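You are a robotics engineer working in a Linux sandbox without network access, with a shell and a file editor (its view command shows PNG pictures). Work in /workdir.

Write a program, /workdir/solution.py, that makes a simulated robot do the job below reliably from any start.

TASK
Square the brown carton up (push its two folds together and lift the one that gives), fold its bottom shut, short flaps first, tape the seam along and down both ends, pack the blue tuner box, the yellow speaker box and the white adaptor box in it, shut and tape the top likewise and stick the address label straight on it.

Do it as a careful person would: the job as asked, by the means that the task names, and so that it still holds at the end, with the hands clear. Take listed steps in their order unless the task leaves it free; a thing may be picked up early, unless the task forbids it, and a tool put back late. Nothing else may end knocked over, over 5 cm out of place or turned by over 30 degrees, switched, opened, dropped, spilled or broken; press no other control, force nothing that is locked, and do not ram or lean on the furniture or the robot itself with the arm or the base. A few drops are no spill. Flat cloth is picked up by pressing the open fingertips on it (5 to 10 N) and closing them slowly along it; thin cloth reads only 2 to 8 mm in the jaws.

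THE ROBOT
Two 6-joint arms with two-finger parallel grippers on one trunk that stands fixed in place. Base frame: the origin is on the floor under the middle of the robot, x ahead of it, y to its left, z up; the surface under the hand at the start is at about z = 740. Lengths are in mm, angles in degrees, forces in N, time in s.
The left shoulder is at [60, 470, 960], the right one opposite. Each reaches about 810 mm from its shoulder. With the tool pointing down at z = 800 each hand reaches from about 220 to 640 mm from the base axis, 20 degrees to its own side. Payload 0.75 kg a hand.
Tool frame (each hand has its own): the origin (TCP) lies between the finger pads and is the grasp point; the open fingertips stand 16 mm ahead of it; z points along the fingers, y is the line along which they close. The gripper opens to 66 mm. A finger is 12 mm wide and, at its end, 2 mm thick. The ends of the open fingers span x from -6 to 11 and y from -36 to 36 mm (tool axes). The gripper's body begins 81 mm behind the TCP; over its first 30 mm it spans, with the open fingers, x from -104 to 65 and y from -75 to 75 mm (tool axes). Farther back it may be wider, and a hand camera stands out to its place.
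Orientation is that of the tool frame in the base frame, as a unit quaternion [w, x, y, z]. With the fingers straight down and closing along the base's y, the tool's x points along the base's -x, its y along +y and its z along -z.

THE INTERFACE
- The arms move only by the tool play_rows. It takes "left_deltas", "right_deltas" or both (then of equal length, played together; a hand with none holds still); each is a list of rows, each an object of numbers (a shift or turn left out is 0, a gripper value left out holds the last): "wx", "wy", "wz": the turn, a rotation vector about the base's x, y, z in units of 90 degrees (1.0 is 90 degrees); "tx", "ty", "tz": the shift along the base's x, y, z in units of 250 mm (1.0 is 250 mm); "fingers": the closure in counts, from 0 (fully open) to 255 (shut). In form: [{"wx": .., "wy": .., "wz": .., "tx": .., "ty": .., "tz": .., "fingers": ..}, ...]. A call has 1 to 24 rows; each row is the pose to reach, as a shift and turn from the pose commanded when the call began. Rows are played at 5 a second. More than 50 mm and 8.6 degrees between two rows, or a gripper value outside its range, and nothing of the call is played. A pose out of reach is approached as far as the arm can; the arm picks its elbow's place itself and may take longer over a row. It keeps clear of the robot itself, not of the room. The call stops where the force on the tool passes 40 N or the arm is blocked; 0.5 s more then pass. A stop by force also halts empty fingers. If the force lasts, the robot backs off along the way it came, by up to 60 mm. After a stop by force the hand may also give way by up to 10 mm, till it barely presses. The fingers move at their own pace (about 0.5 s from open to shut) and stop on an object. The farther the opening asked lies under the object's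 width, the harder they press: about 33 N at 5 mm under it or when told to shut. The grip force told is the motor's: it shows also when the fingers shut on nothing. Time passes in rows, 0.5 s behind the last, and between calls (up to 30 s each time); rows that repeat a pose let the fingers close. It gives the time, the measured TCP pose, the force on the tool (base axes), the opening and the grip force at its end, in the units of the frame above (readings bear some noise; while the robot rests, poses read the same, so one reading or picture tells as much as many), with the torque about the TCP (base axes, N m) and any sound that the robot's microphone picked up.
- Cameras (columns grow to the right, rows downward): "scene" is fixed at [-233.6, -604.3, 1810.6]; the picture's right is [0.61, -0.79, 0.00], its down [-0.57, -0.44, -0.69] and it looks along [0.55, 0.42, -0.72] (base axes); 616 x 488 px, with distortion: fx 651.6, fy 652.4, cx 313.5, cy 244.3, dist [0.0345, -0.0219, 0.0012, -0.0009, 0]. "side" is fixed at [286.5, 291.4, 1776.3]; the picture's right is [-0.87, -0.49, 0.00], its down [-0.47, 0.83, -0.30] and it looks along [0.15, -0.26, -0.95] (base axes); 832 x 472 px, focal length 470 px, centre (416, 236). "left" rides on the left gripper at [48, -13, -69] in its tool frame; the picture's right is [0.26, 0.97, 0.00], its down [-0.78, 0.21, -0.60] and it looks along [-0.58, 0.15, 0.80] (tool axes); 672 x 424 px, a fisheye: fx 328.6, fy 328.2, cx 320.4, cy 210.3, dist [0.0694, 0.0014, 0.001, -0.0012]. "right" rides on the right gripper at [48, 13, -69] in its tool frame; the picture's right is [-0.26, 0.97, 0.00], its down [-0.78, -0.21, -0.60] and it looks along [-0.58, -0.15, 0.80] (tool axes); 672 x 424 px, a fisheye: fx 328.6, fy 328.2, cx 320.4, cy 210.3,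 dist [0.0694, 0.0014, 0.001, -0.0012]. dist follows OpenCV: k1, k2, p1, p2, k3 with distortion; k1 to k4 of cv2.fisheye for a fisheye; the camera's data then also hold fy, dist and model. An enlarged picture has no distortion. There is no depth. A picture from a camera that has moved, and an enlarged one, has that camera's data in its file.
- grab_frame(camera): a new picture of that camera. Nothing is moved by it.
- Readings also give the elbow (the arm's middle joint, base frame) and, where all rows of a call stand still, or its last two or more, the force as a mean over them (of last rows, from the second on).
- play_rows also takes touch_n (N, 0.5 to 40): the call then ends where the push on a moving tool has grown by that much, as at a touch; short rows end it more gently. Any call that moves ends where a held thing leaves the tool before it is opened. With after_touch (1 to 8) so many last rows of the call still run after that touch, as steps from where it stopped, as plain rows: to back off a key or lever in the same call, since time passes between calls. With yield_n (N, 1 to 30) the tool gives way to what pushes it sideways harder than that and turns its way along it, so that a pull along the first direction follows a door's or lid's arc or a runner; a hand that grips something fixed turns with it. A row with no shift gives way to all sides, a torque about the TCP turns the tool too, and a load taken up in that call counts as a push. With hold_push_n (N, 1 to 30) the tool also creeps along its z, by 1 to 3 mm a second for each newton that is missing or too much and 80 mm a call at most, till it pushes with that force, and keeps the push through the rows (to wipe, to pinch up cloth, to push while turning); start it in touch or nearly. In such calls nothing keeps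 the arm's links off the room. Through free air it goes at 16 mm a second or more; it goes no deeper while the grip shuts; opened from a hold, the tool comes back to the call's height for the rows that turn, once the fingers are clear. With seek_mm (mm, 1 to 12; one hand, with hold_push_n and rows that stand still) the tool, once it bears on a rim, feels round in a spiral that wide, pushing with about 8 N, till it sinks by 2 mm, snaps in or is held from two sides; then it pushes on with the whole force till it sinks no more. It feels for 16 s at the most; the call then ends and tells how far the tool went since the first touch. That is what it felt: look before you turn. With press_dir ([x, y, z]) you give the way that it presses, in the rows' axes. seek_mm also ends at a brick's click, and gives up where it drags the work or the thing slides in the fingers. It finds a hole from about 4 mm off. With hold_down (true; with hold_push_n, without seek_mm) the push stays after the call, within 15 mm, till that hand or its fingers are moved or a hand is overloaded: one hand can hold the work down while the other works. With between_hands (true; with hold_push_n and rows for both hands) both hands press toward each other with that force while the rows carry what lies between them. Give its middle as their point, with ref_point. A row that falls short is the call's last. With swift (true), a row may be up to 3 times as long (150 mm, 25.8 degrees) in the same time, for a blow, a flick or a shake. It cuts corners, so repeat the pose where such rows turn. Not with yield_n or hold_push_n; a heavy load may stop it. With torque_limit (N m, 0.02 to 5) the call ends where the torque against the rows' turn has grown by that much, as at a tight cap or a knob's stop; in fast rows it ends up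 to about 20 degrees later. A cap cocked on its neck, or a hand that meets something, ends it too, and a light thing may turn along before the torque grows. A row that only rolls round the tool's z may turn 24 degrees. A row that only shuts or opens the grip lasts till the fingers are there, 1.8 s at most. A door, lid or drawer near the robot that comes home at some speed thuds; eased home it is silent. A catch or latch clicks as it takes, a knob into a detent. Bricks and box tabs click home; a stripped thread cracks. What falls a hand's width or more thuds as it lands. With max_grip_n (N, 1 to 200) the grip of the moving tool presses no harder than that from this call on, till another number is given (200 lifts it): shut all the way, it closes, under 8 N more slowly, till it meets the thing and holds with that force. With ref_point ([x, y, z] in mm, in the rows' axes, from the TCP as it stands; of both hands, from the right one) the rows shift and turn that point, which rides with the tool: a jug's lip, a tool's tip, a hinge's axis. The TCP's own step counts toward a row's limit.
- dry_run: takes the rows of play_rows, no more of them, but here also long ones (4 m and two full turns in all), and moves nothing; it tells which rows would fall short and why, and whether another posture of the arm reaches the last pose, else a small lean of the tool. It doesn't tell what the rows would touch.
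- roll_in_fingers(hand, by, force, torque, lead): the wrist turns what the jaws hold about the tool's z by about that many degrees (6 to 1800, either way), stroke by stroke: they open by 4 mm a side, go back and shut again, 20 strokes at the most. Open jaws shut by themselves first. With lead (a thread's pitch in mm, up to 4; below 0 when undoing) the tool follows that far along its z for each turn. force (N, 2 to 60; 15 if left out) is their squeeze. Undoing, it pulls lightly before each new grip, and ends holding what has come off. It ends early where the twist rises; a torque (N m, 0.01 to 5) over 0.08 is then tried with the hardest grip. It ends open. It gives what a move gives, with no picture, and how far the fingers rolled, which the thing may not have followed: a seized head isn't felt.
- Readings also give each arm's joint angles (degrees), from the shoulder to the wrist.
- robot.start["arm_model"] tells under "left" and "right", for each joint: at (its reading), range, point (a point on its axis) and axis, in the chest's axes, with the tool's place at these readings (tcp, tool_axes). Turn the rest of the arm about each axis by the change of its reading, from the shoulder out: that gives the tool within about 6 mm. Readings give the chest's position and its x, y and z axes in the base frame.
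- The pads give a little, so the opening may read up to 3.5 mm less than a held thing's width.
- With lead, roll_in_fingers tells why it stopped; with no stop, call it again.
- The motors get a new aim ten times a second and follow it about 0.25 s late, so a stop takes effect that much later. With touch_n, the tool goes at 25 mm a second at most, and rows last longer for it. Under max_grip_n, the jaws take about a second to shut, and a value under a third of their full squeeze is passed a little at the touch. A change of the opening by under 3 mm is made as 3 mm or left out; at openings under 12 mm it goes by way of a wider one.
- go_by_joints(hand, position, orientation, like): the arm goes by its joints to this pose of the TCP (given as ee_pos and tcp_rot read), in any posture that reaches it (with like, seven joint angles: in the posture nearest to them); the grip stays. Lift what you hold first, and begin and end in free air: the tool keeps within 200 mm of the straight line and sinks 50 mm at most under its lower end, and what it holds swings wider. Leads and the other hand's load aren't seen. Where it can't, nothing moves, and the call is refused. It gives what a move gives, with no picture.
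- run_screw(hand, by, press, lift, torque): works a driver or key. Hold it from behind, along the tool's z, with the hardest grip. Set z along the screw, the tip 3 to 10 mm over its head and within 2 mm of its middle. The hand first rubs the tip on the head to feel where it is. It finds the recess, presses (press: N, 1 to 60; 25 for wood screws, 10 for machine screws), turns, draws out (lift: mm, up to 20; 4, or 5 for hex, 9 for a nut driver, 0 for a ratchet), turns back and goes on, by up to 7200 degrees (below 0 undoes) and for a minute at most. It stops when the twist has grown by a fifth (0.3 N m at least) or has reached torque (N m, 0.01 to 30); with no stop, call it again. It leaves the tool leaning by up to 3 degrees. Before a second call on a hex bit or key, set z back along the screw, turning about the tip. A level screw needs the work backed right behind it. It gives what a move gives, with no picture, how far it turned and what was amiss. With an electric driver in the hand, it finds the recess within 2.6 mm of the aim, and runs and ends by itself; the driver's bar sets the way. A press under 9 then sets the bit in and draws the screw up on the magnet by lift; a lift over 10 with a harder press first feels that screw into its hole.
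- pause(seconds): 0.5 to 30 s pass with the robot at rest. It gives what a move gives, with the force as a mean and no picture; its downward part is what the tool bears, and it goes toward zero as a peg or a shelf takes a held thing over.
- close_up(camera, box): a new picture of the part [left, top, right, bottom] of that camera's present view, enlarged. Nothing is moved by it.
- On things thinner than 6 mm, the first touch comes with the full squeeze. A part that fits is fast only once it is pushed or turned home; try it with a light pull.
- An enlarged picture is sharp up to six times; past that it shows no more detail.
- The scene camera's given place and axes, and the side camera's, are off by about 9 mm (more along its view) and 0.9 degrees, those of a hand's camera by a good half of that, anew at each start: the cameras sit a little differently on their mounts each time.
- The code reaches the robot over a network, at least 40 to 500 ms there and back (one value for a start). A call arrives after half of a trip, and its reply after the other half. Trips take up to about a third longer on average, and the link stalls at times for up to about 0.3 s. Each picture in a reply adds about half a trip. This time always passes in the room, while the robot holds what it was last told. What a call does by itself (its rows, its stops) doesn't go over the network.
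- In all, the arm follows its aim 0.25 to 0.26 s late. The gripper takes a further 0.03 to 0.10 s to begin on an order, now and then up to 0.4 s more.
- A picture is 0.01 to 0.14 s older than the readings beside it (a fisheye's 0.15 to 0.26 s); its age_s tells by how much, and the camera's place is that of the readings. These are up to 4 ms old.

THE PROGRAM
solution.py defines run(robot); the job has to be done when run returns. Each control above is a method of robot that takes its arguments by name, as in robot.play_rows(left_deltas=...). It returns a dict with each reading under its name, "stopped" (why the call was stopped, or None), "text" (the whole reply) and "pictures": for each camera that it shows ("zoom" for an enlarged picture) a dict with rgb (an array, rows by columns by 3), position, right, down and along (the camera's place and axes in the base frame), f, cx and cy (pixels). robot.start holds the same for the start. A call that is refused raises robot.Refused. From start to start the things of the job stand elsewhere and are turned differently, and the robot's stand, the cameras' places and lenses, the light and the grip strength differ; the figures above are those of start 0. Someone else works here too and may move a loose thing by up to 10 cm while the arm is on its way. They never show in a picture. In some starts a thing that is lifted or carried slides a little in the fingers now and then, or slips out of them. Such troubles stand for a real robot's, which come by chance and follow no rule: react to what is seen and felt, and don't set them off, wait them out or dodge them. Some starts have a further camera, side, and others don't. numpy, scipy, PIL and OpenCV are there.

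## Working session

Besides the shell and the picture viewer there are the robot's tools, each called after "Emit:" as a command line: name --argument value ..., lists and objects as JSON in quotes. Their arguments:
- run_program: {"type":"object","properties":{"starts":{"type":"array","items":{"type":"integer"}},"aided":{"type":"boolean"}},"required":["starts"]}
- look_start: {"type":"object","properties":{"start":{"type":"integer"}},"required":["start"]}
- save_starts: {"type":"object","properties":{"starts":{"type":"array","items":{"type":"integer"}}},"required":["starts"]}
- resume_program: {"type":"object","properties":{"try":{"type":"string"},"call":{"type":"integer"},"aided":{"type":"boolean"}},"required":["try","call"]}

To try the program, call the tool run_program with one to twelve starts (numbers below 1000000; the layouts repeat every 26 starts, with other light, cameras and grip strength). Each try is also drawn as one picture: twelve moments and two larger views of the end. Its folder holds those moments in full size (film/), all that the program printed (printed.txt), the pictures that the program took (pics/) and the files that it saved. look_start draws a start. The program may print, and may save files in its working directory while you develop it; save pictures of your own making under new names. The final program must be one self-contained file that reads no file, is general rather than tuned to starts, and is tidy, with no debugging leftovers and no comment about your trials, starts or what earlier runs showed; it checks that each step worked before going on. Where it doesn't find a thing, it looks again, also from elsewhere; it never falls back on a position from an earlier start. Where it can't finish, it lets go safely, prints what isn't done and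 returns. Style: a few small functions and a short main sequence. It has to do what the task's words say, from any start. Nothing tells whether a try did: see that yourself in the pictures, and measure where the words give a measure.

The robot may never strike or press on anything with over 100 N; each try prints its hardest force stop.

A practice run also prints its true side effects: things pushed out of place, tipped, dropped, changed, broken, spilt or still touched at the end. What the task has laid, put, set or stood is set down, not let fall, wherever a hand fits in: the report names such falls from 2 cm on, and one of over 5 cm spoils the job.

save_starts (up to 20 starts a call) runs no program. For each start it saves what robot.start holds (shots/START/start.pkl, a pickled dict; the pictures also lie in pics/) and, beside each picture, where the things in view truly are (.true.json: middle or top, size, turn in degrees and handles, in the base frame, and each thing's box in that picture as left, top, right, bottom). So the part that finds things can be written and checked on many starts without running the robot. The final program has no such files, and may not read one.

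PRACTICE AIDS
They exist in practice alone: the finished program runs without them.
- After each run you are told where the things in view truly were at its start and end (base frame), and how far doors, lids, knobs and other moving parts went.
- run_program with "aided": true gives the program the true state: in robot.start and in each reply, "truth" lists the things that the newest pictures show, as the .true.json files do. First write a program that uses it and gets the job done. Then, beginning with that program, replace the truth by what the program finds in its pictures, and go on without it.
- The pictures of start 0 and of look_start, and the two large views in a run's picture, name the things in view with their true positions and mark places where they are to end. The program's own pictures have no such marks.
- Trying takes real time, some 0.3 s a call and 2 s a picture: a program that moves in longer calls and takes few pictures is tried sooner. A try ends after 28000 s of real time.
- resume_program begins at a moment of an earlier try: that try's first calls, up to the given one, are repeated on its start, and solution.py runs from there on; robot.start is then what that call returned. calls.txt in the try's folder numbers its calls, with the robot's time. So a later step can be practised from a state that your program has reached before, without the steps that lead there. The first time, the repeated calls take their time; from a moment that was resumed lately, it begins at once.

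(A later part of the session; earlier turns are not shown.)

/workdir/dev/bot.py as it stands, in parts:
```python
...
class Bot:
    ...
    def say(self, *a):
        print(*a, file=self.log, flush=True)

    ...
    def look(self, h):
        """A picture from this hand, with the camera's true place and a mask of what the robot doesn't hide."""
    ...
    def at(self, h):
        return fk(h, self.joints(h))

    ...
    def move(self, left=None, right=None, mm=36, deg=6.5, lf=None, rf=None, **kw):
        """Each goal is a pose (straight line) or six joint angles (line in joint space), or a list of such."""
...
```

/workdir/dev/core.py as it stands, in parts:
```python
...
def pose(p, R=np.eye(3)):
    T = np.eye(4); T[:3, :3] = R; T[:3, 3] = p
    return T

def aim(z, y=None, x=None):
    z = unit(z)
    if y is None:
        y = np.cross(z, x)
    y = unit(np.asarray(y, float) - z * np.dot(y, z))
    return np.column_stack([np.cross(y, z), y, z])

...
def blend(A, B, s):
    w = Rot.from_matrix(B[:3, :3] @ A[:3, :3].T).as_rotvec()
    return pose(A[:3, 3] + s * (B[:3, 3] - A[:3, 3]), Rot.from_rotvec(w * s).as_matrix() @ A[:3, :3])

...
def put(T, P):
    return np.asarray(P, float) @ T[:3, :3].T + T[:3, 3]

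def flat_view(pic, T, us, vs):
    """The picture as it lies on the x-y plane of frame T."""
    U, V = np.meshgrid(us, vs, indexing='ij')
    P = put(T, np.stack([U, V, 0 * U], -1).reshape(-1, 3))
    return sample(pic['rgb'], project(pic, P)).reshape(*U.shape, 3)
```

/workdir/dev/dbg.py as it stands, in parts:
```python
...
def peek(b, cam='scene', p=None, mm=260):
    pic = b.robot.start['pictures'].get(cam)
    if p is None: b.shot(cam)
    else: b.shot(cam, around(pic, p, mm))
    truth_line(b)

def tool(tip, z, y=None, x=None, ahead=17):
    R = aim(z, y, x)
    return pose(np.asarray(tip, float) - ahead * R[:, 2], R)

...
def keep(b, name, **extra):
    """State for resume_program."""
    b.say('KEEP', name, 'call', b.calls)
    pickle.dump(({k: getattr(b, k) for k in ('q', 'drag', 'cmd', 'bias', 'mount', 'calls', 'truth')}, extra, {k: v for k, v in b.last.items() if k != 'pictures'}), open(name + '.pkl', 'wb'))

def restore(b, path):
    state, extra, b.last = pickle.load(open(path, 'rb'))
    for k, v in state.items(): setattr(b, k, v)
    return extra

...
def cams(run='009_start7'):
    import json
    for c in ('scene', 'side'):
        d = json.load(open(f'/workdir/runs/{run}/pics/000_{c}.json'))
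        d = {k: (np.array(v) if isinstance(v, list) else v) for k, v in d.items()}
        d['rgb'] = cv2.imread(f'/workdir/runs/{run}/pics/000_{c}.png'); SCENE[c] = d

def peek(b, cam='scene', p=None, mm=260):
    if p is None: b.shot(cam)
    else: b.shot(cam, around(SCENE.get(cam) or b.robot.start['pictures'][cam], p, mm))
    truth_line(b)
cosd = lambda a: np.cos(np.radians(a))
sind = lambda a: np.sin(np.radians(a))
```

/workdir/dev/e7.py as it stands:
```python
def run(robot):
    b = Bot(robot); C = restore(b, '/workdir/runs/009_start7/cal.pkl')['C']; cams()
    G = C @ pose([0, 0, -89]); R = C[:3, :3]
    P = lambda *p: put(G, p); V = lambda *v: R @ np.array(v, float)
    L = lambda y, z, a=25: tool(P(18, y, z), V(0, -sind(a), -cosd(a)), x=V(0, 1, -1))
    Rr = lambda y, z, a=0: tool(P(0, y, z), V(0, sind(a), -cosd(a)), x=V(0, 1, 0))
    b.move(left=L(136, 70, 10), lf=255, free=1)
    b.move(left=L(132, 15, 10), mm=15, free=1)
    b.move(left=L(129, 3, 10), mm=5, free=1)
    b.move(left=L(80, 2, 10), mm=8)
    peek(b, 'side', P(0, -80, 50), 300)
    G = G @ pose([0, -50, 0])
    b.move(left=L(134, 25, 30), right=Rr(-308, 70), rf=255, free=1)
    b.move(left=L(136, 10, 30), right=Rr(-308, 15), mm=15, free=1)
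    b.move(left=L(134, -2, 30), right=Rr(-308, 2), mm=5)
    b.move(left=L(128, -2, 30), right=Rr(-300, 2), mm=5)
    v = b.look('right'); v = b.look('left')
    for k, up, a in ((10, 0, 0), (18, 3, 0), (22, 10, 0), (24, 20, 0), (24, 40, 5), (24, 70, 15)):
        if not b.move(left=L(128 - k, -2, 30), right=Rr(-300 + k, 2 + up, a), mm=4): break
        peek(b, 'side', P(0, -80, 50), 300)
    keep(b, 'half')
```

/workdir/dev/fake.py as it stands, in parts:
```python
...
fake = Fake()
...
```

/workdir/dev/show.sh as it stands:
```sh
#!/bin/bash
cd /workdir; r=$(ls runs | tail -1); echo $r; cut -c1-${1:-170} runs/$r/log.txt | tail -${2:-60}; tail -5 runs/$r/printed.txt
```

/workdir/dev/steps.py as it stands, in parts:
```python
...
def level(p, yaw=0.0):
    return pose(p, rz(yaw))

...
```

```bash
cd /workdir/dev; python3 - <<'EOF'
s=open('e7.py').read()
s=s.replace("""    b.move(left=L(136, 70, 10), lf=255, free=1)
    b.move(left=L(132, 15, 10), mm=15, free=1)
    b.move(left=L(129, 3, 10), mm=5, free=1)
    b.move(left=L(80, 2, 10), mm=8)
""","""    S = lambda y, z: tool(P(0, y, z), -Z, y=V(0, 1, 0))
    b.move(left=S(130, 70), lf=255, free=1)
    b.move(left=S(130, 15), mm=15, free=1)
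    b.move(left=S(130, 2), mm=5)
    b.move(left=S(75, 2), mm=8)
    b.move(left=S(85, 60))
    b.move(left=L(85, 60, 30))
""")
open('e7.py','w').write(s)
EOF
./mk.sh core.py arm.py see.py bot.py steps.py dbg.py e7.py; python3 fake.py | cut -c1-75 | head -9
```

```text
  #34 n=8 l q [ 39.  26. 101.  -0.  54.  39.] low 153 white 40 | 499
  #35 n=4 l q [ 39.  32. 102.  -0.  46.  39.] low 98 oboard 7 | 504
  #36 n=3 l q [ 39.  34. 102.   0.  44.  39.] low 85 oboard 2 | 506
  #37 n=7 l q [44. 39. 92.  0. 49. 44.] low 85 oboard 8 | 452
  #38 n=2 l q [44. 31. 93. -0. 56. 44.] low 114 oboard 57 | 455
  #39 n=15 l q [ 31.  27. 107.  45.  38. -94.] low 99 white 44 | 484
  #40 n=14 l q [  31.   32.  107.   50.   34. -100.] low 64 white 12 r q [ 
  #41 n=4 l q [  30.   34.  107.   52.   33. -103.] low 49 white 8 r q [ 29
  #42 n=3 l q [  31.   36.  107.   54.   32. -105.] low 37 yellow 5 r q [ 2
```

Emit:
resume_program --try "009_start7" --call 33 --aided true

```text
start 7: the program ran to its end; ended at 96 s after 25 calls; force stops 0; side effects: spares carton is still touched; spares carton right is still touched; spares carton back is still touched; spares carton left is still touched; picture: runs/013_start7/film.png
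truly, at the start (base frame, mm): brown carton middle [391.0, 70.0, 742.0], turned -90.0 degrees; blue tuner box middle [547.0, 318.0, 768.0], turned -86.0 degrees; brown carton inside top [346.0, 70.0, 829.0], turned -90.0 degrees; yellow speaker box middle [452.0, 317.0, 766.0], turned -89.0 degrees; white adaptor box middle [352.0, 316.0, 772.0], turned -92.0 degrees; address label middle [513.0, -354.0, 823.0], turned -95.0 degrees; brown carton back wall middle [391.0, -100.0, 752.0], turned to 178.0 degrees (shut 90.0, open 0.0); brown carton back bottom flap middle [298.0, -100.0, 752.0], turned to 0.1 degrees (shut 90.0, open 0.0); brown carton right wall middle [392.0, -135.0, 745.0], turned to 2.0 degrees (shut 90.0, open 0.0); brown carton right bottom flap middle [302.0, -136.0, 745.0], turned to -0.1 degrees (shut 90.0, open 0.0); brown carton back top flap middle [485.0, -99.0, 752.0], turned to 0.1 degrees (shut 90.0, open 0.0); order board middle [442.0, 317.0, 744.0], turned -89.0 degrees; brown carton right top flap middle [482.0, -135.0, 745.0], turned to -0.1 degrees (shut 90.0, open 0.0); brown carton front bottom flap middle [297.0, 69.0, 742.0], turned to -0.0 degrees (shut 90.0, open 0.0); brown carton left wall middle [390.0, 105.0, 749.0], turned to 2.0 degrees (shut 90.0, open 0.0); brown carton left bottom flap middle [300.0, 105.0, 749.0], turned to 0.1 degrees (shut 90.0, open 0.0)
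truly, at the end (base frame, mm): brown carton middle [407.0, 18.0, 743.0], turned -94.0 degrees; blue tuner box middle [547.0, 318.0, 768.0], turned -86.0 degrees; brown carton inside top [362.0, 19.0, 830.0], turned -94.0 degrees; yellow speaker box middle [452.0, 317.0, 766.0], turned -89.0 degrees; white adaptor box middle [352.0, 316.0, 772.0], turned -92.0 degrees; address label middle [513.0, -354.0, 823.0], turned -95.0 degrees; brown carton left wall middle [410.0, 60.0, 782.0], turned to 24.1 degrees (shut 90.0, open 0.0); brown carton left top flap middle [499.0, 55.0, 782.0], turned to 0.1 degrees (shut 90.0, open 0.0); brown carton right top flap middle [485.0, -186.0, 776.0], turned to -0.1 degrees (shut 90.0, open 0.0); brown carton left bottom flap middle [320.0, 66.0, 782.0], turned to 0.1 degrees (shut 90.0, open 0.0); brown carton back wall middle [397.0, -138.0, 815.0], turned to 155.8 degrees (shut 90.0, open 0.0); brown carton right bottom flap middle [305.0, -175.0, 776.0], turned to -0.1 degrees (shut 90.0, open 0.0); brown carton front top flap middle [501.0, 12.0, 743.0], turned to 0.1 degrees (shut 90.0, open 0.0); brown carton back top flap middle [491.0, -144.0, 815.0], turned to 0.1 degrees (shut 90.0, open 0.0); packing board middle [439.0, -403.0, 744.0], turned -95.0 degrees; brown carton front bottom flap middle [313.0, 23.0, 743.0], turned to 0.1 degrees (shut 90.0, open 0.0)
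truly, parts that move: brown carton back wall turns from 90 (shut) to 0 (open) degrees: 178 at the start, 155.8 to 178 on the way, 155.8 at the end; brown carton back bottom flap turns from 90 (shut) to 0 (open) degrees: 0.1 at the start, 0.1 to 0.1 on the way, 0.1 at the end; brown carton right wall turns from 90 (shut) to 0 (open) degrees: 2 at the start, 2 to 2 on the way, 2 at the end; brown carton right bottom flap turns from 90 (shut) to 0 (open) degrees: -0.1 at the start, -0.1 to -0 on the way, -0.1 at the end; brown carton back top flap turns from 90 (shut) to 0 (open) degrees: 0.1 at the start, 0.1 to 0.1 on the way, 0.1 at the end; brown carton right top flap turns from 90 (shut) to 0 (open) degrees: -0.1 at the start, -0.1 to -0.1 on the way, -0.1 at the end; brown carton front bottom flap turns from 90 (shut) to 0 (open) degrees: -0 at the start, -0 to 0.1 on the way, 0.1 at the end; brown carton left wall turns from 90 (shut) to 0 (open) degrees: 2 at the start, 2 to 24.1 on the way, 24.1 at the end
```

```bash
cd /workdir/dev; ./show.sh 120 70 | cut -c1-100
```

```text
013_start7
  #34 t=61 l [389. 201. 829.] err [-0.8  0.4  2.3] [ 0.1 -0.  -0.1] F [-8.  8.  2.] gap 0.0 q [ 39. 
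  #35 t=63 l [390. 198. 773.] err [ 0.2 -2.7  0.5] [-0.2  0.1 -0.3] F [ 1. -3.  4.] gap 0.0 q [ 39. 
  #36 t=64 l [390. 201. 758.] err [ 0.2  0.1 -0.6] [-0.3 -0.2  0. ] F [ 2. -2.  4.] gap 0.0 q [ 39. 
  #37 t=66 l [392. 150. 758.] err [ 2.   4.3 -1.4] [ 0.2  0.  -0.1] F [-8. 11.  4.] gap 0.0 q [44. 3
  #38 t=68 l [391. 158. 811.] err [ 0.8  1.7 -6.3] [0.1 0.1 0.2] F [ 9. -8. -5.] gap 0.0 q [43. 32. 
  #39 t=72 l [407. 167. 813.] err [-0.7  2.5 -1.6] [ 0.3 -0.2  0.6] F [-9.  5.  3.] gap 0.0 q [ 31. 
   TRUTH C [392.0, 30.0, 742.0] yaw -90.0 tilt 0 lw=2.0 ltf=0.1 lbf=0.1 ftf=0.0 fbf=0.0 bw=178.0
  #41 t=76 l [409. 165. 779.] err [ 1.1  1.9 -0.7] [-0.1 -0.3  0.4] F [-2.  2.  4.] gap 0.0 q [  30.
  #41 t=76 r [ 388. -288.  829.] err [-1.2 -0.5  2.1] [-0.1 -0.1  0. ] F [-7. -4.  2.] gap 0.0 q [ 2
  #42 t=78 l [406. 166. 763.] err [-1.6  0.8 -1.5] [ 0.1  0.1 -0.2] F [-2.  3.  4.] gap 0.0 q [  30.
  #42 t=78 r [ 391. -287.  772.] err [ 1.4  0.5 -0.2] [ 0.  -0.5  0. ] F [2. 1. 5.] gap 0.0 q [ 29. 
  #43 t=79 l [411. 162. 757.] err [ 3.2 -1.4  3.9] [-0.3 -0.4 -0.1] F [-7.  9. 14.] gap 0.0 q [  31.
  #43 t=79 r [ 389. -286.  763.] err [-0.4  1.   4.2] [ 0.2  0.1 -0.1] F [-3. -2. 12.] gap 0.0 q [ 2
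  #44 t=81 l [412. 159. 756.] err [4.4 1.9 3.3] [-0.3 -0.3  0.3] F [-7.  8.  7.] gap 0.0 q [  31.   
  #44 t=81 r [ 390. -285.  763.] err [ 0.2 -5.7  3.9] [-0.2  0.4 -0.3] F [-13. -14.  21.] gap 0.0 q 
  #47 t=84 l [414. 152. 756.] err [5.9 5.  3.2] [-0.2 -0.4  0.7] F [-6. 12.  9.] gap 0.0 q [  32.   
  #47 t=84 r [ 392. -277.  763.] err [ 2.2 -7.6  3.8] [-0.4  0.3 -0.5] F [-11. -14.  17.] gap 0.0 q 
   TRUTH C [403.0, 24.0, 742.0] yaw -92.0 tilt 0 lw=2.0 ltf=0.1 bw=178.0 lbf=0.1 rbf=-0.1 ftf=0.0 bt
  #49 t=86 l [420. 151. 756.] err [12.1 11.9  3.4] [ 0.2 -0.7  1.3] F [-7. 23. 13.] gap 0.0 q [  32.
  #49 t=86 r [ 393. -276.  764.] err [  3.5 -14.7   1.5] [-0.9  0.6 -0.9] F [-11. -20.  12.] gap 0.0
   TRUTH C [407.0, 23.0, 742.0] yaw -93.0 tilt 0 lw=2.0 ltf=0.1 bw=178.0 lbf=0.1 rbf=-0.1 btf=0.1 ft
  #51 t=88 l [423. 150. 757.] err [15.3 15.   3.8] [ 0.3 -1.   1.6] F [-6. 24. 14.] gap 0.0 q [ 32. 
  #51 t=88 r [ 392. -276.  765.] err [  2.3 -19.1  -4.4] [-1.6  1.  -1.2] F [ -5. -20.  -6.] gap 0.0
   TRUTH C [407.0, 23.0, 742.0] yaw -93.0 tilt 0 lw=2.0 ltf=0.1 bw=178.0 rbf=-0.1 lbf=0.1 ftf=0.0 bt
  #53 t=90 l [425. 151. 756.] err [17.  17.2  3.2] [ 0.4 -0.9  1.9] F [-7. 25. 13.] gap 0.0 q [ 32. 
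  #53 t=90 r [ 390. -276.  767.] err [ -0.1 -20.6 -11.9] [-2.2  1.9 -1.1] F [ -1. -19.  -8.] gap 0.0
   TRUTH C [406.0, 22.0, 743.0] yaw -94.0 tilt 0 lw=2.0 ltf=0.1 bw=178.0 rbf=-0.1 lbf=0.1 ftf=0.0 bt
  #55 t=92 l [426. 150. 756.] err [17.5 17.   3.6] [ 0.4 -1.   1.8] F [-4. 25. 13.] gap 0.0 q [ 32. 
  #55 t=92 r [ 389. -275.  789.] err [ -0.3 -18.7 -10.4] [-2.4  1.6 -0.1] F [  7. -13.  -5.] gap 0.0
   TRUTH C [406.0, 22.0, 749.0] yaw -94.0 tilt 4 lw=2.0 ltf=0.1 bw=178.0 rbf=-0.1 lbf=0.1 ftf=0.0 bt
  #57 t=96 l [423. 146. 756.] err [15.1 12.5  3.7] [ 0.2 -1.1  1.3] F [-4. 17. 11.] gap 0.0 q [ 32. 
  #57 t=96 r [ 392. -270.  824.] err [  2.7 -10.6  -4.1] [-1.2  0.6 -0.1] F [ 7. -7. -1.] gap 0.0 q 
   TRUTH C [407.0, 17.0, 742.0] yaw -93.0 tilt 0 lw=23.5 ltf=0.1 rtf=-0.1 bw=156.5 lbf=0.1 rbf=-0.1 
KEEP half call 58
```

```bash
cd /workdir/dev; python3 mont.py last '0[4-9]' -c 4 -s 0.5; tail -3 ../runs/013_start7/calls.txt | cut -c1-150
```

```text
/workdir/runs/013_start7 10 (1664, 708)
56 92.9 s close_up
57 95.6 s play_rows
58 96.0 s close_up
```

View /tmp/m.png

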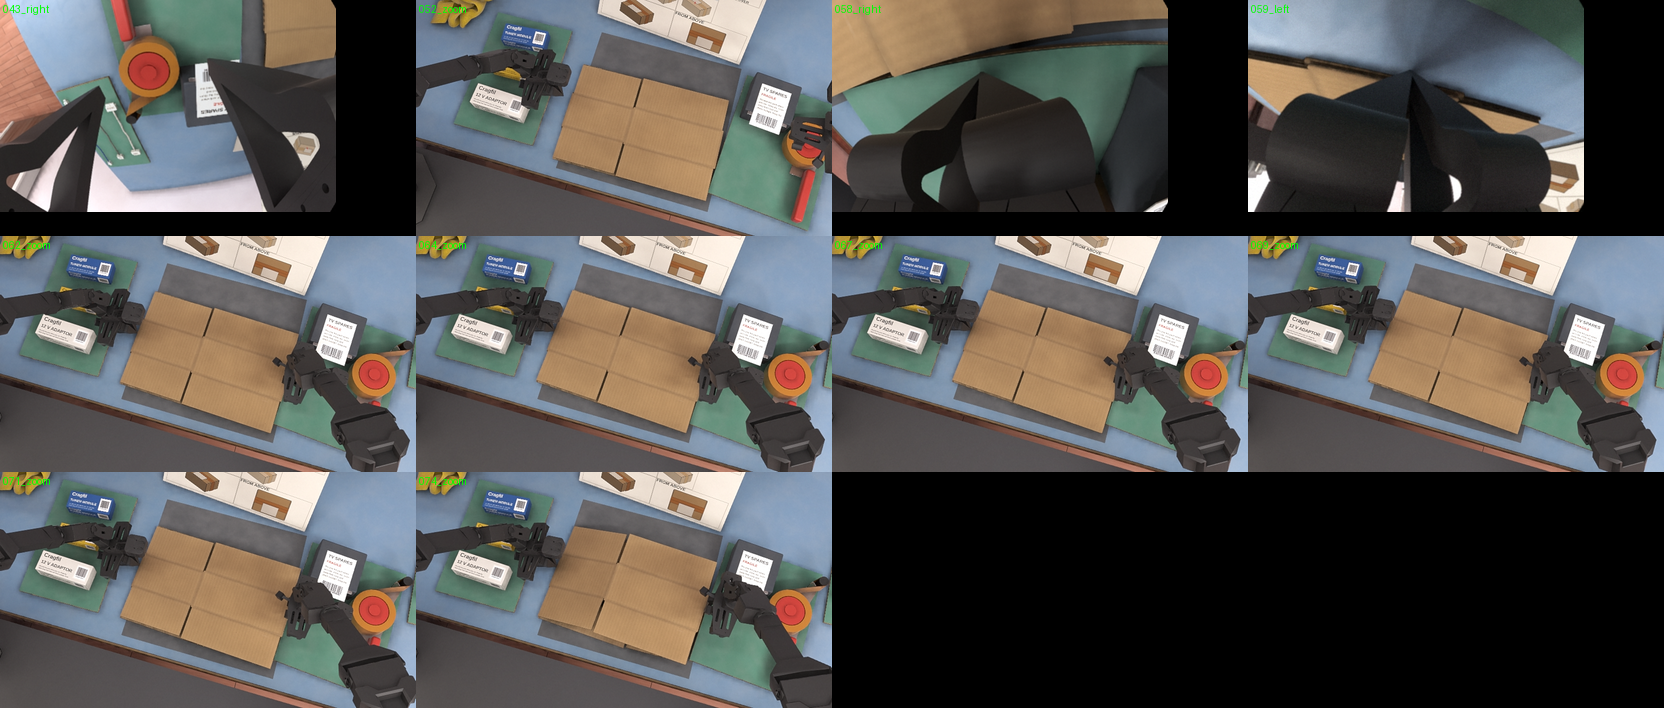

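```bash
cd /workdir/dev; cat > e8.py <<'EOF'
def run(robot):
    b = Bot(robot); restore(b, '/workdir/runs/013_start7/half.pkl'); cams()
    G = level([407, 18, 740], -4); R = G[:3, :3]
    P = lambda *p: put(G, p); V = lambda *v: R @ np.array(v, float)
    L = lambda y, z, a=25: tool(P(0, y, z), V(0, -sind(a), -cosd(a)), x=V(0, 1, -1))
    def Rr(t, r=158, off=10, a=None):
        a = a or 25 + 0.45 * t
        return tool(P(0, -120 - r * cosd(t) - off * sind(t), 4 + r * sind(t) - off * cosd(t)), V(0, sind(a), -cosd(a)), x=V(0, 1, 1))
    def see(): peek(b, 'scene', P(0, -60, 60), 300)
    b.move(left=L(120, -2, 30), right=Rr(33, 168, 6, 25), mm=8); see()
    b.move(left=L(126, -2, 30), right=[Rr(40, 165), Rr(50)], mm=10); see()
    b.move(right=[Rr(40), Rr(30), Rr(20)], mm=10); see()
    b.move(right=[Rr(t) for t in (30, 40, 50, 60, 70, 80, 90)], mm=15); see()
    b.move(right=[Rr(t) for t in (80, 70, 60, 50)], mm=15); see()
    b.move(left=L(126, -2, 35), right=[Rr(t) for t in (60, 70, 80, 90, 100)], mm=15); see()
    b.move(right=[Rr(t) for t in (90, 80, 70, 60)], mm=15); see()
    keep(b, 'half')
EOF
./mk.sh core.py arm.py see.py bot.py steps.py dbg.py e8.py; python3 fake.py | cut -c1-135 | head -19
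```

```text
  #59 n=3 l q [  32.   39.  101.   50.   35. -103.] low 37 white 16 r q [ 22.  15. 120.  36.  40.  90.] low 142 feeder 73 | 322
  #60 n=6 l q [  31.   39.  102.   50.   36. -104.] low 37 yellow 15 r q [ 17.  16. 123.  71.  47.  57.] low 106 feeder 71 | 310
  #61 n=9 r q [ 17.  22. 124.  60.  37.  60.] low 77 feeder 33 | 349
  #62 n=14 r q [ 26.  21. 117.  95.  52.  46.] low 84 feeder 42 | 213
  #63 n=8 r q [ 17.  16. 123.  71.  47.  57.] low 110 feeder 80 | 310
  #64 n=10 l q [  29.   39.  104.   60.   37. -114.] low 29 yellow 7 r q [ 29.  25. 115. 103.  54.  42.] low 95 feeder 81 | 199
  #65 n=8 r q [ 19.  16. 122.  76.  48.  55.] low 101 feeder 82 | 301
```

Emit:
resume_program --try "013_start7" --call 58 --aided true

```text
start 7: the program ran to its end; ended at 119 s after 14 calls; force stops 1, the hardest at 40 N; side effects: none; picture: runs/014_start7/film.png
truly, at the start (base frame, mm): brown carton middle [391.0, 70.0, 742.0], turned -90.0 degrees; blue tuner box middle [547.0, 318.0, 768.0], turned -86.0 degrees; brown carton inside top [346.0, 70.0, 829.0], turned -90.0 degrees; yellow speaker box middle [452.0, 317.0, 766.0], turned -89.0 degrees; white adaptor box middle [352.0, 316.0, 772.0], turned -92.0 degrees; address label middle [513.0, -354.0, 823.0], turned -95.0 degrees; brown carton back wall middle [391.0, -100.0, 752.0], turned to 178.0 degrees (shut 90.0, open 0.0); brown carton back bottom flap middle [298.0, -100.0, 752.0], turned to 0.1 degrees (shut 90.0, open 0.0); brown carton right wall middle [392.0, -135.0, 745.0], turned to 2.0 degrees (shut 90.0, open 0.0); brown carton right bottom flap middle [302.0, -136.0, 745.0], turned to -0.1 degrees (shut 90.0, open 0.0); brown carton back top flap middle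 [485.0, -99.0, 752.0], turned to 0.1 degrees (shut 90.0, open 0.0); order board middle [442.0, 317.0, 744.0], turned -89.0 degrees; brown carton right top flap middle [482.0, -135.0, 745.0], turned to -0.1 degrees (shut 90.0, open 0.0); brown carton front bottom flap middle [297.0, 69.0, 742.0], turned to -0.0 degrees (shut 90.0, open 0.0); brown carton left wall middle [390.0, 105.0, 749.0], turned to 2.0 degrees (shut 90.0, open 0.0); brown carton left bottom flap middle [300.0, 105.0, 749.0], turned to 0.1 degrees (shut 90.0, open 0.0)
truly, at the end (base frame, mm): brown carton middle [414.0, 32.0, 742.0], turned -93.0 degrees; blue tuner box middle [547.0, 318.0, 768.0], turned -86.0 degrees; brown carton inside top [369.0, 34.0, 828.0], turned -93.0 degrees; yellow speaker box middle [452.0, 317.0, 766.0], turned -89.0 degrees; white adaptor box middle [352.0, 316.0, 772.0], turned -92.0 degrees; address label middle [513.0, -354.0, 823.0], turned -95.0 degrees; brown carton left wall middle [416.0, 76.0, 781.0], turned to 25.0 degrees (shut 90.0, open 0.0); brown carton back wall middle [406.0, -122.0, 818.0], turned to 155.0 degrees (shut 90.0, open 0.0); brown carton right wall middle [403.0, -166.0, 778.0], turned to 25.0 degrees (shut 90.0, open 0.0); brown carton left top flap middle [506.0, 71.0, 781.0], turned to 0.1 degrees (shut 90.0, open 0.0); brown carton left bottom flap middle [326.0, 81.0, 781.0], turned to 0.1 degrees (shut 90.0, open 0.0); brown carton back bottom flap middle [312.0, -117.0, 817.0], turned to 0.1 degrees (shut 90.0, open 0.0); brown carton back top flap middle [499.0, -127.0, 817.0], turned to 0.1 degrees (shut 90.0, open 0.0); brown carton right bottom flap middle [313.0, -161.0, 778.0], turned to -0.1 degrees (shut 90.0, open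 0.0); order board middle [442.0, 317.0, 744.0], turned -89.0 degrees; brown carton right top flap middle [493.0, -170.0, 778.0], turned to -0.1 degrees (shut 90.0, open 0.0)
truly, parts that move: brown carton back wall turns from 90 (shut) to 0 (open) degrees: 178 at the start, 94.8 to 178 on the way, 155 at the end; brown carton back bottom flap turns from 90 (shut) to 0 (open) degrees: 0.1 at the start, 0.1 to 0.1 on the way, 0.1 at the end; brown carton right wall turns from 90 (shut) to 0 (open) degrees: 2 at the start, 2 to 85.2 on the way, 25 at the end; brown carton right bottom flap turns from 90 (shut) to 0 (open) degrees: -0.1 at the start, -0.1 to -0 on the way, -0.1 at the end; brown carton back top flap turns from 90 (shut) to 0 (open) degrees: 0.1 at the start, 0.1 to 0.1 on the way, 0.1 at the end; brown carton right top flap turns from 90 (shut) to 0 (open) degrees: -0.1 at the start, -0.1 to -0.1 on the way, -0.1 at the end; brown carton front bottom flap turns from 90 (shut) to 0 (open) degrees: -0 at the start, -0 to -0 on the way, 0 at the end; brown carton left wall turns from 90 (shut) to 0 (open) degrees: 2 at the start, 2 to 85.2 on the way, 25 at the end
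```

```bash
cd /workdir/dev; ./show.sh 120 70 | cut -c1-95;  python3 mont.py last '0*zoom' -c 4 -s 0.55
```

```text
014_start7
  #59 t=98 l [422. 148. 757.] err [5.7 1.7 4.2] [-0.1 -0.7  0.7] F [-8. 10.  8.] gap 0.0 q [  3
  #59 t=98 r [ 389. -259.  843.] err [ 1.2 -6.2 -3.2] [-0.7  0.3  0.2] F [10. -2. -1.] gap 0.0 
   TRUTH C [405.0, 20.0, 743.0] yaw -93.0 tilt 1 lw=32.0 rw=32.0 ltf=0.1 lbf=0.1 bw=148.0 rtf=-
  #61 t=100 l [422. 152. 756.] err [6.  0.3 3.7] [-0.3 -0.5  0.3] F [ 7. -2.  1.] gap 0.0 q [  
  #61 t=100 r [ 396. -231.  872.] err [ 5.6 -7.5  1.4] [ 0.  -0.5 -0.7] F [ -5. -11.   5.] gap 
   TRUTH C [406.0, 24.0, 743.0] yaw -94.0 tilt 1 lw=47.4 rw=47.4 ltf=0.1 rtf=-0.1 lbf=0.1 bw=13
  #63 t=104 r [ 391. -271.  802.] err [ 3.2 -7.9 -0.5] [-0.   0.2 -0.7] F [ -2. -11.   5.] gap 
   TRUTH C [406.0, 27.0, 743.0] yaw -94.0 tilt 1 lw=18.1 rw=18.1 ltf=0.1 rtf=-0.1 lbf=0.1 bw=16
  #65 t=108 r [ 409. -142.  912.] err [ 11.9 -15.1   2.7] [-0.3 -0.5 -1.8] F [ -9. -26.  10.] g
   TRUTH C [413.0, 31.0, 744.0] yaw -92.0 tilt 1 lw=79.1 rw=79.1 ltf=0.1 rtf=-0.1 lbf=0.1 rbf=-
  #67 t=112 r [ 393. -224.  875.] err [ 3.  -0.9  4.5] [ 0.6 -0.5 -0.2] F [ 4. -2.  4.] gap 0.0
   TRUTH C [406.0, 27.0, 743.0] yaw -93.0 tilt 1 lw=48.8 rw=48.8 ltf=0.1 lbf=0.1 rtf=-0.1 rbf=-
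  #69 t=115 l [428. 164. 757.] err [11.5 10.4  4.8] [-1.2 -0.2  1.1] F [-1.  3.  3.] gap 0.0 q 
  #69 t=115 r [ 424. -127.  914.] err [ 25.3 -26.9   6.7] [ 0.  -0.8 -3.6] F [ 3. -3. -0.] gap 
   TRUTH C [415.0, 32.0, 744.0] yaw -92.0 tilt 1 lw=84.5 rw=84.5 ltf=0.1 rtf=-0.1 lbf=0.1 rbf=-
  #71 t=119 r [ 393. -200.  897.] err [ 1.3  2.3 11. ] [ 0.8 -0.9  0.3] F [10.  3. -5.] gap 0.0
   TRUTH C [414.0, 32.0, 742.0] yaw -93.0 tilt 0 lw=25.0 bw=155.0 rw=25.0 ltf=0.1 lbf=0.1 bbf=0
KEEP half call 72
/workdir/runs/014_start7 8 (1828, 536)
```

View /tmp/m.png

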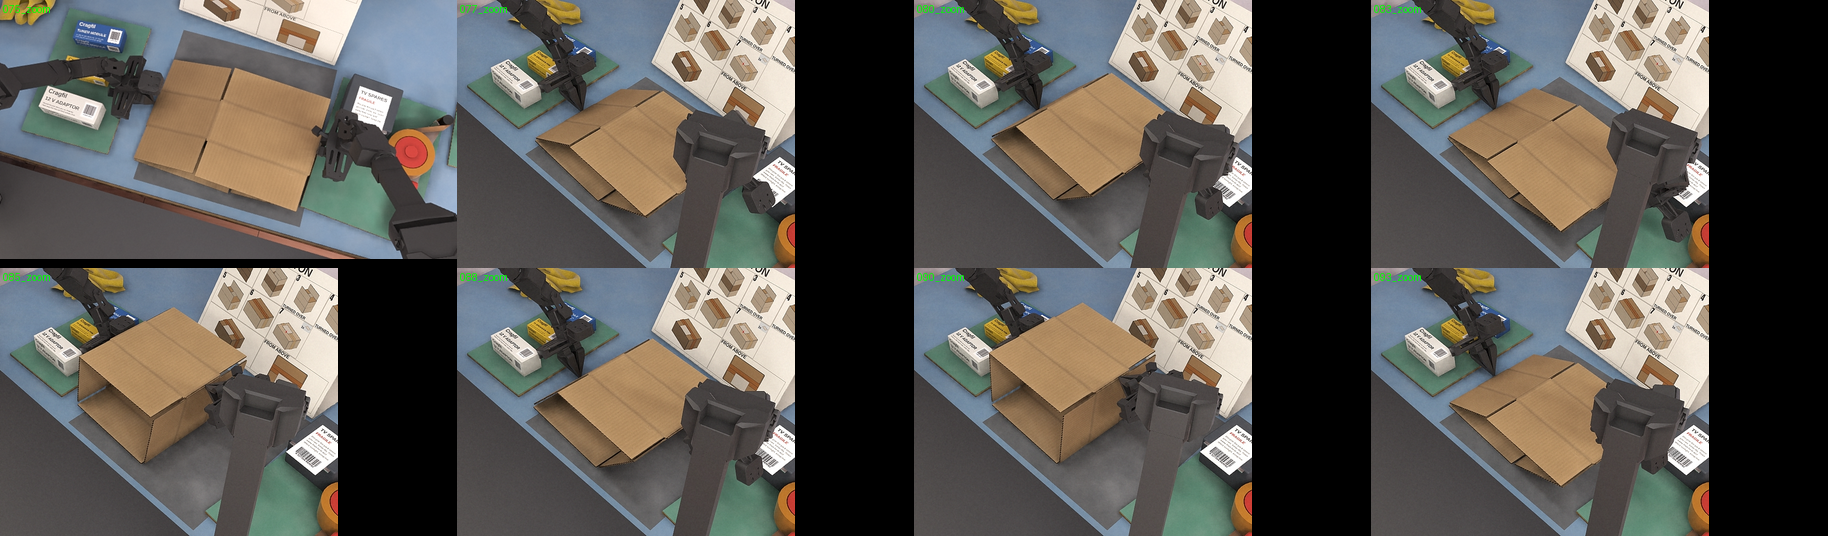

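```bash
cd /workdir
ls runs/00[2-9]*/pics | grep png | tr '\n' ' ' | cut -c1-1500; python3 -c "
import json,glob
for s in (0,7):
  for f in glob.glob(f'shots/{s}/pics/*.true.json'):
    d=json.load(open(f))
    for t in (d if isinstance(d,list) else d.get('things',d)):
      if 'gun' in t['name'] or 'tape' in t['name'] or 'feeder' in t['name'] or 'packing' in t['name']: print(s,t)
"
```

```text
000_left.png 000_right.png 000_scene.png 000_side.png 001_zoom.png 002_zoom.png 003_zoom.png 004_zoom.png 006_right.png 000_left.png 000_right.png 000_scene.png 000_side.png 002_right.png 004_right.png 005_zoom.png 008_right.png 011_right.png 013_right.png 017_right.png 020_right.png 024_left.png 025_zoom.png 026_zoom.png 000_left.png 000_right.png 000_scene.png 000_side.png 005_zoom.png 009_zoom.png 012_zoom.png 017_zoom.png 000_left.png 000_right.png 000_scene.png 000_side.png 003_zoom.png 007_zoom.png 009_zoom.png 012_zoom.png 014_zoom.png 016_zoom.png 018_zoom.png 021_zoom.png 000_left.png 000_right.png 000_scene.png 000_side.png 000_left.png 000_right.png 000_scene.png 000_side.png 005_left.png 008_left.png 012_left.png 017_left.png 023_left.png 027_left.png 033_left.png 037_left.png 040_left.png 044_left.png 049_left.png 054_left.png 060_right.png 065_right.png 069_right.png 072_right.png 076_right.png 081_right.png 085_right.png 088_right.png 092_right.png 097_right.png 102_right.png 107_right.png 000_left.png 000_right.png 000_scene.png 000_side.png 005_left.png 009_left.png 013_left.png 017_left.png 022_left.png 027_left.png 033_left.png 038_left.png 042_left.png 047_left.png 051_left.png 056_left.png 061_right.png 065_right.png 068_right.png 072_right.png 076_right.png 080_right.png 083_right.png 087_right.png 093_right.png 097_right.png 102_right.png 105_right.png 000_left.png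 000_right.png 000_scene.png 000_side.png 005_left.png 008_left.png 012_left.png 018_left.
```

```bash
cd /workdir/dev; python3 mont.py 004 005 008 011 013 017 020 -c 3 -s 0.85; cat e6.py
```

```text
/workdir/runs/004_start0 6 (1713, 1142)
def run(robot):
    b = Bot(robot); things = dict(b.truth)
    C, views = calibrate(b)
    for h in SIDE:
        b.move(**{h: pose([330, 330 * SIDE[h], 1080], aim(-Z, Y))}, free=0.5)
    for c in ('left', 'right'):
        views.append(b.look(c)); things.update(b.truth)
    b.move(left=pose([400, 400, 1000], aim(-Z, Y)), right=pose([380, -430, 1000], aim(-Z, Y)), free=0.5)
    for c in ('left', 'right'):
        views.append(b.look(c)); things.update(b.truth)
    pickle.dump(([slim(v) for v in views], things, b.bias, C, b.mount), open('survey.pkl', 'wb'))
    keep(b, 'cal', C=C, things=things)
    print(os.path.exists('/workdir/dev/core.py'), os.getcwd())
```

View /tmp/m.png

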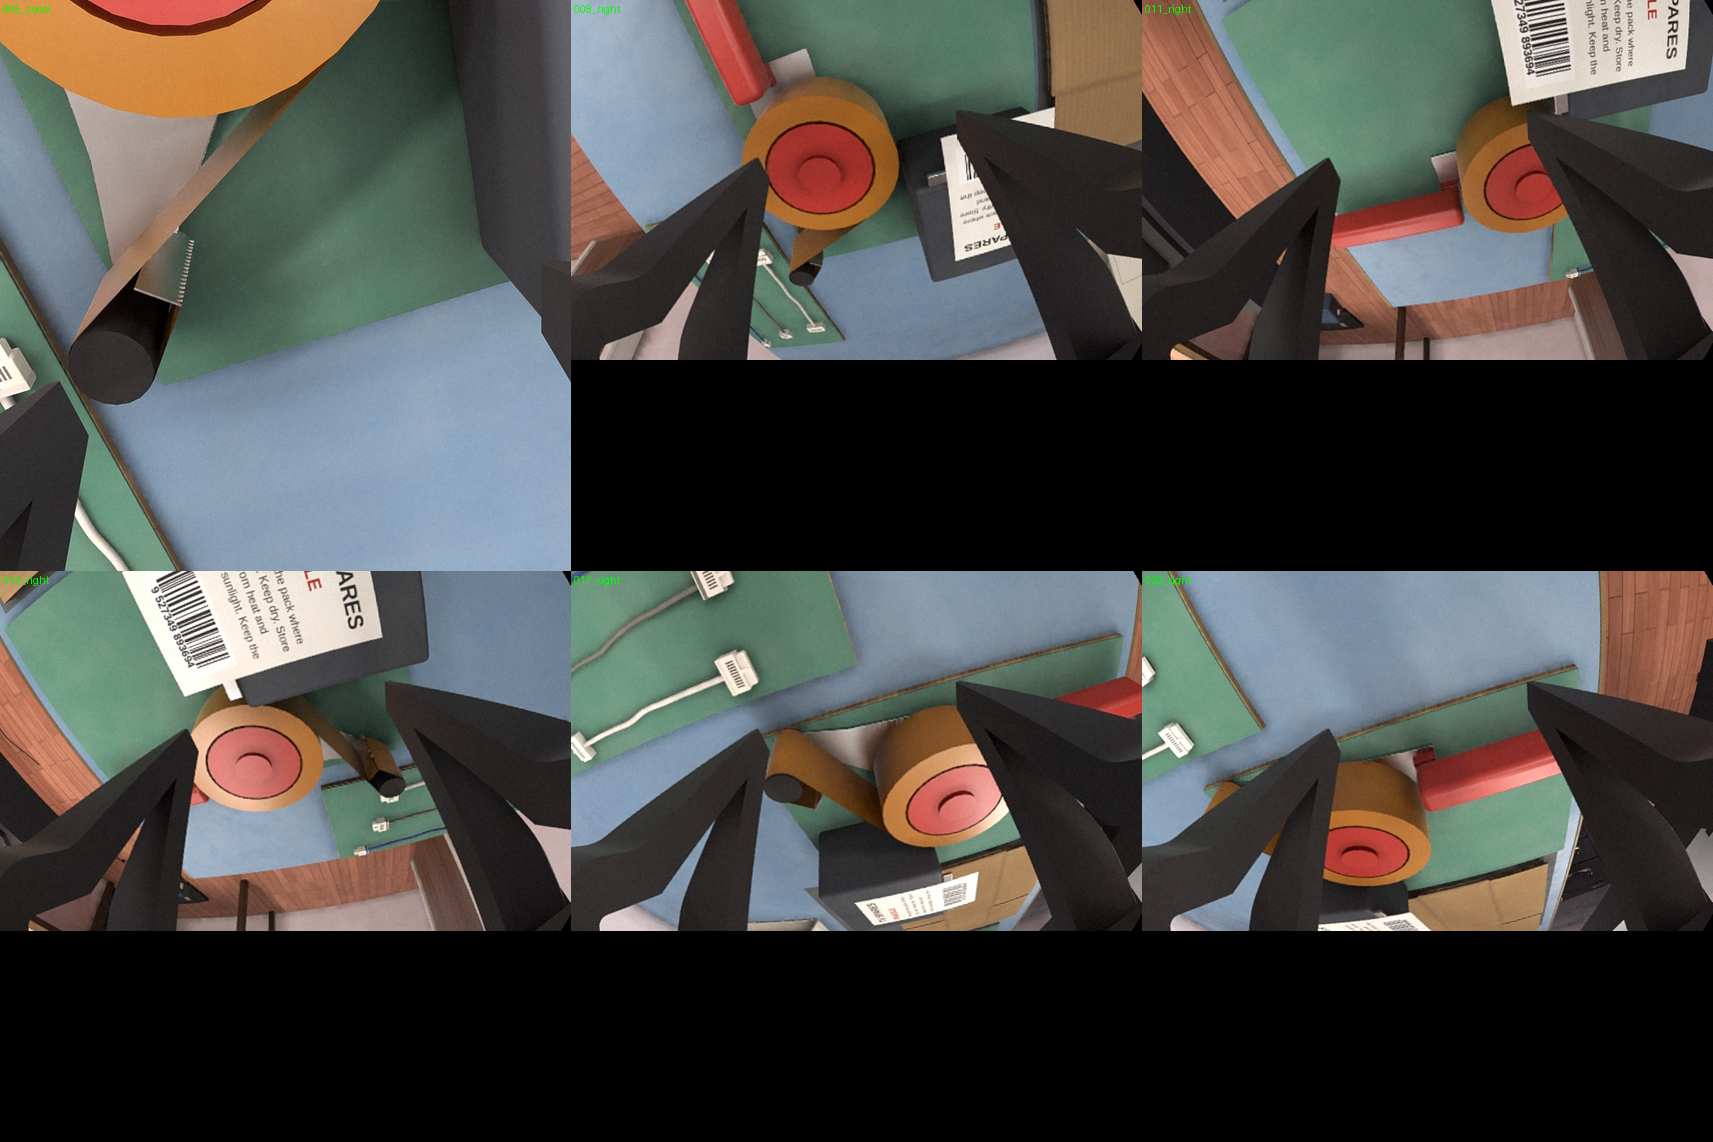

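```bash
cd /workdir/dev; cat > /tmp/g1.py <<'EOF'
import sys; sys.path.insert(0,'/workdir/dev')
from steps import *
import pickle
views, things, bias, C, mount = pickle.load(open('/workdir/runs/009_start7/survey.pkl','rb'))
for n,t in things.items():
    if 'carton' not in n: print({k:v for k,v in t.items() if k!='box'})
g=[t for n,t in things.items() if 'gun' in n][0]
v=views[-1]; print(v['position'])
ims=[]
for z in (750,800):
    T=level([*g['centre'][:2],z],g['yaw'])
    im=flat_view(v,T,np.arange(180,-180,-.5),np.arange(120,-120,-.5)).copy()
    for k in range(0,720,40): im[k,::4]=255
    for k in range(0,480,40): im[::4,k]=255
    ims.append(im)
cv2.imwrite('/tmp/m.png',np.hstack(ims)[...,::-1])
EOF
python3 /tmp/g1.py
```

```text
{'name': 'blue tuner box', 'centre': [547.0, 318.0, 768.0], 'size': [120.0, 50.0, 40.0], 'yaw': -86.0, 'tilt': 0, 'foot_top_z': [748.0, 788.0]}
{'name': 'yellow speaker box', 'centre': [452.0, 317.0, 766.0], 'size': [110.0, 42.0, 36.0], 'yaw': -89.0, 'tilt': 0, 'foot_top_z': [748.0, 784.0]}
{'name': 'white adaptor box', 'centre': [352.0, 316.0, 772.0], 'size': [140.0, 54.0, 48.0], 'yaw': -92.0, 'tilt': 0, 'foot_top_z': [748.0, 796.0]}
{'name': 'address label', 'centre': [513.0, -354.0, 823.0], 'size': [76.0, 114.0, 0.0], 'yaw': -95.0, 'tilt': 0, 'foot_top_z': [822.0, 824.0]}
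{'name': 'order board', 'centre': [442.0, 317.0, 744.0], 'size': [220.0, 340.0, 8.0], 'yaw': -89.0, 'tilt': 0, 'foot_top_z': [740.0, 748.0]}
{'name': 'red tape gun', 'centre': [421.0, -473.0, 777.0], 'size': [307.0, 125.0, 58.0], 'yaw': -5.0, 'tilt': 0, 'foot_top_z': [748.0, 806.0], 'handles': [[326.0, -482.0, 777.0]]}
{'name': 'packing board', 'centre': [439.0, -402.0, 744.0], 'size': [260.0, 340.0, 8.0], 'yaw': -95.0, 'tilt': 0, 'foot_top_z': [740.0, 748.0]}
{'name': 'label feeder', 'centre': [539.0, -356.0, 785.0], 'size': [120.0, 118.0, 75.0], 'yaw': -95.0, 'tilt': 0, 'foot_top_z': [748.0, 823.0]}
{'name': 'white lead plug', 'centre': [546.0, -593.0, 752.0], 'size': [9.0, 27.0, 20.0], 'yaw': 0.0, 'tilt': 90, 'foot_top_z': [748.0, 757.0]}
{'name': 'yellow cloth', 'centre': [620.0, 534.0, 760.0], 'corners': [[527.0, 603.0, 741.0], [547.0, 502.0, 749.0], [683.0, 439.0, 741.0], [662.0, 613.0, 762.0]], 'top_z': 798.0, 'own_corners': [[527.0, 603.0, 741.0], [562.0, 502.0, 741.0], [683.0, 439.0, 741.0], [613.0, 620.0, 758.0]], 'lies_open': 0.22}
{'name': 'grey lead plug', 'centre': [533.0, -653.0, 752.0], 'size': [9.0, 19.0, 20.0], 'yaw': -2.0, 'tilt': 90, 'foot_top_z': [748.0, 757.0]}
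{'name': 'blue lead plug', 'centre': [503.0, -708.0, 752.0], 'size': [9.0, 11.0, 20.0], 'yaw': -4.0, 'tilt': 90, 'foot_top_z': [748.0, 757.0]}
{'name': 'white lead', 'centre': [640.0, -593.0, 751.0], 'corners': [[555.0, -593.0, 752.0], [555.0, -593.0, 752.0], [725.0, -593.0, 752.0], [725.0, -593.0, 752.0]], 'top_z': 753.0}
[ 335.3 -413.9 1072.4]
```

View /tmp/m.png

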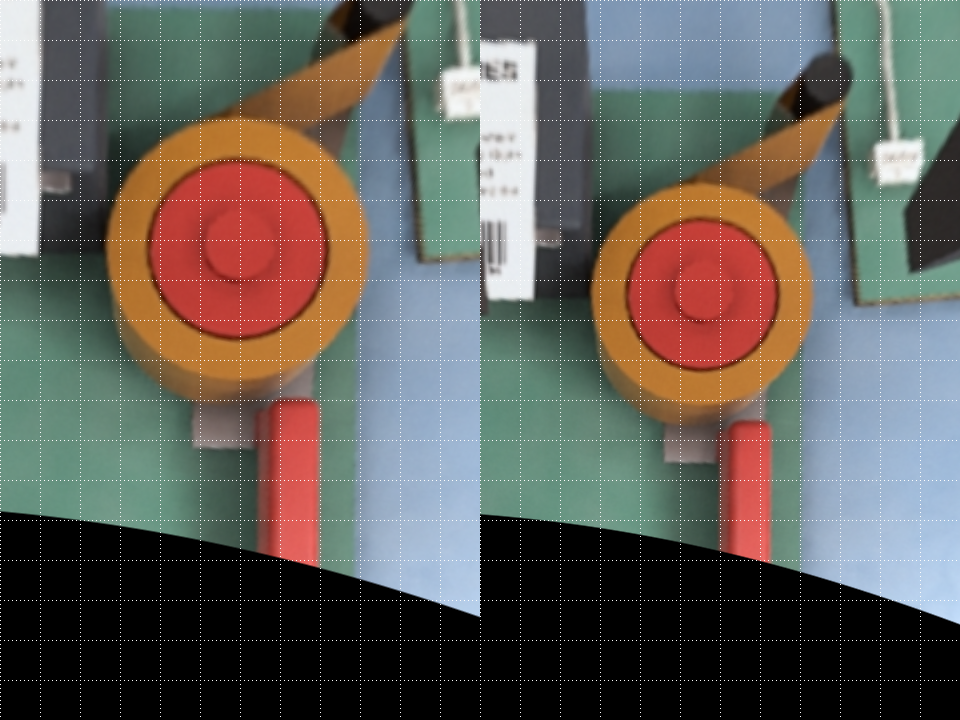

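```bash
cd /workdir/dev; cat >> dbg.py <<'EOF'
def gunline(b, h='right'):
    g = b.truth.get('red tape gun'); T = b.at(h)
    if g: b.say('   GUN', g['centre'], 'yaw', g['yaw'], 'tilt', g['tilt'], g['size'], 'in tool: centre', put(np.linalg.inv(T), g['centre']), 'handle', put(np.linalg.inv(T), g['handles'][0]))
    b.say('   OTHER', [t for n, t in b.truth.items() if 'tape' in n and 'gun' not in n])
EOF
cat > e9.py <<'EOF'
def run(robot):
    b = Bot(robot); restore(b, '/workdir/runs/009_start7/cal.pkl'); cams()
    N = level([421, -473, 777], -5); R = N[:3, :3]
    H = lambda z: pose(put(N, [-50, -17, z]), R @ aim(-Z, Y))
    def see(mm=200): peek(b, 'scene', put(b.at('right'), [-40, 0, 0]), mm); gunline(b)
    b.move(right=H(80), rf=60, free=1); b.move(right=H(-4), mm=20, free=1); b.move(right=H(-4), free=1)
    b.look('right')
    b.move(right=[H(-4)] * 4, rf=255); see()
    b.say(b.last['right_grip_force'])
    b.move(right=H(30), mm=8); see()
    b.move(right=H(100), mm=12); see()
    b.move(right=H(260), mm=16); see()
    A = H(260); B = pose(put(N, [-20, 60, 300]), R @ aim(X, Y))
    b.move(right=blend(A, B, 0.5), deg=4); see()
    b.move(right=B, deg=4); see()
    b.look('right')
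    keep(b, 'gun')
EOF
./mk.sh core.py arm.py see.py bot.py steps.py dbg.py e9.py; python3 fake.py | grep '#' | cut -c1-135 | head -19
```

```text
  #34 n=5 r q [ -3.   5. 126.   0.  49.   2.] low 183 feeder 104 | 741
  #35 n=5 r q [ -3.  18. 130.  -0.  32.   2.] low 99 feeder 75 | 758
  #36 n=1 r q [ -3.  18. 130.   0.  32.   2.] low 99 feeder 75 | 758
  #38 n=4 r q [ -3.  18. 130.   0.  32.   2.] low 99 feeder 75 | 758
  #39 n=5 r q [ -3.  12. 129.   0.  39.   2.] low 106 feeder 79 | 750
  #40 n=6 r q [ -3.   2. 125.  -0.  53.   2.] low 145 feeder 100 | 738
  #41 n=10 r q [ -3.  -9. 105.  -0.  84.   2.] low 219 feeder 133 | 732
  #42 n=12 r q [ 10. -31. 131. -18.  38.  25.] low 318 feeder 231 | 693
  #43 n=12 r q [  27.  -25.  152. -133.   47.  144.] low 272 feeder 231 | 654
```

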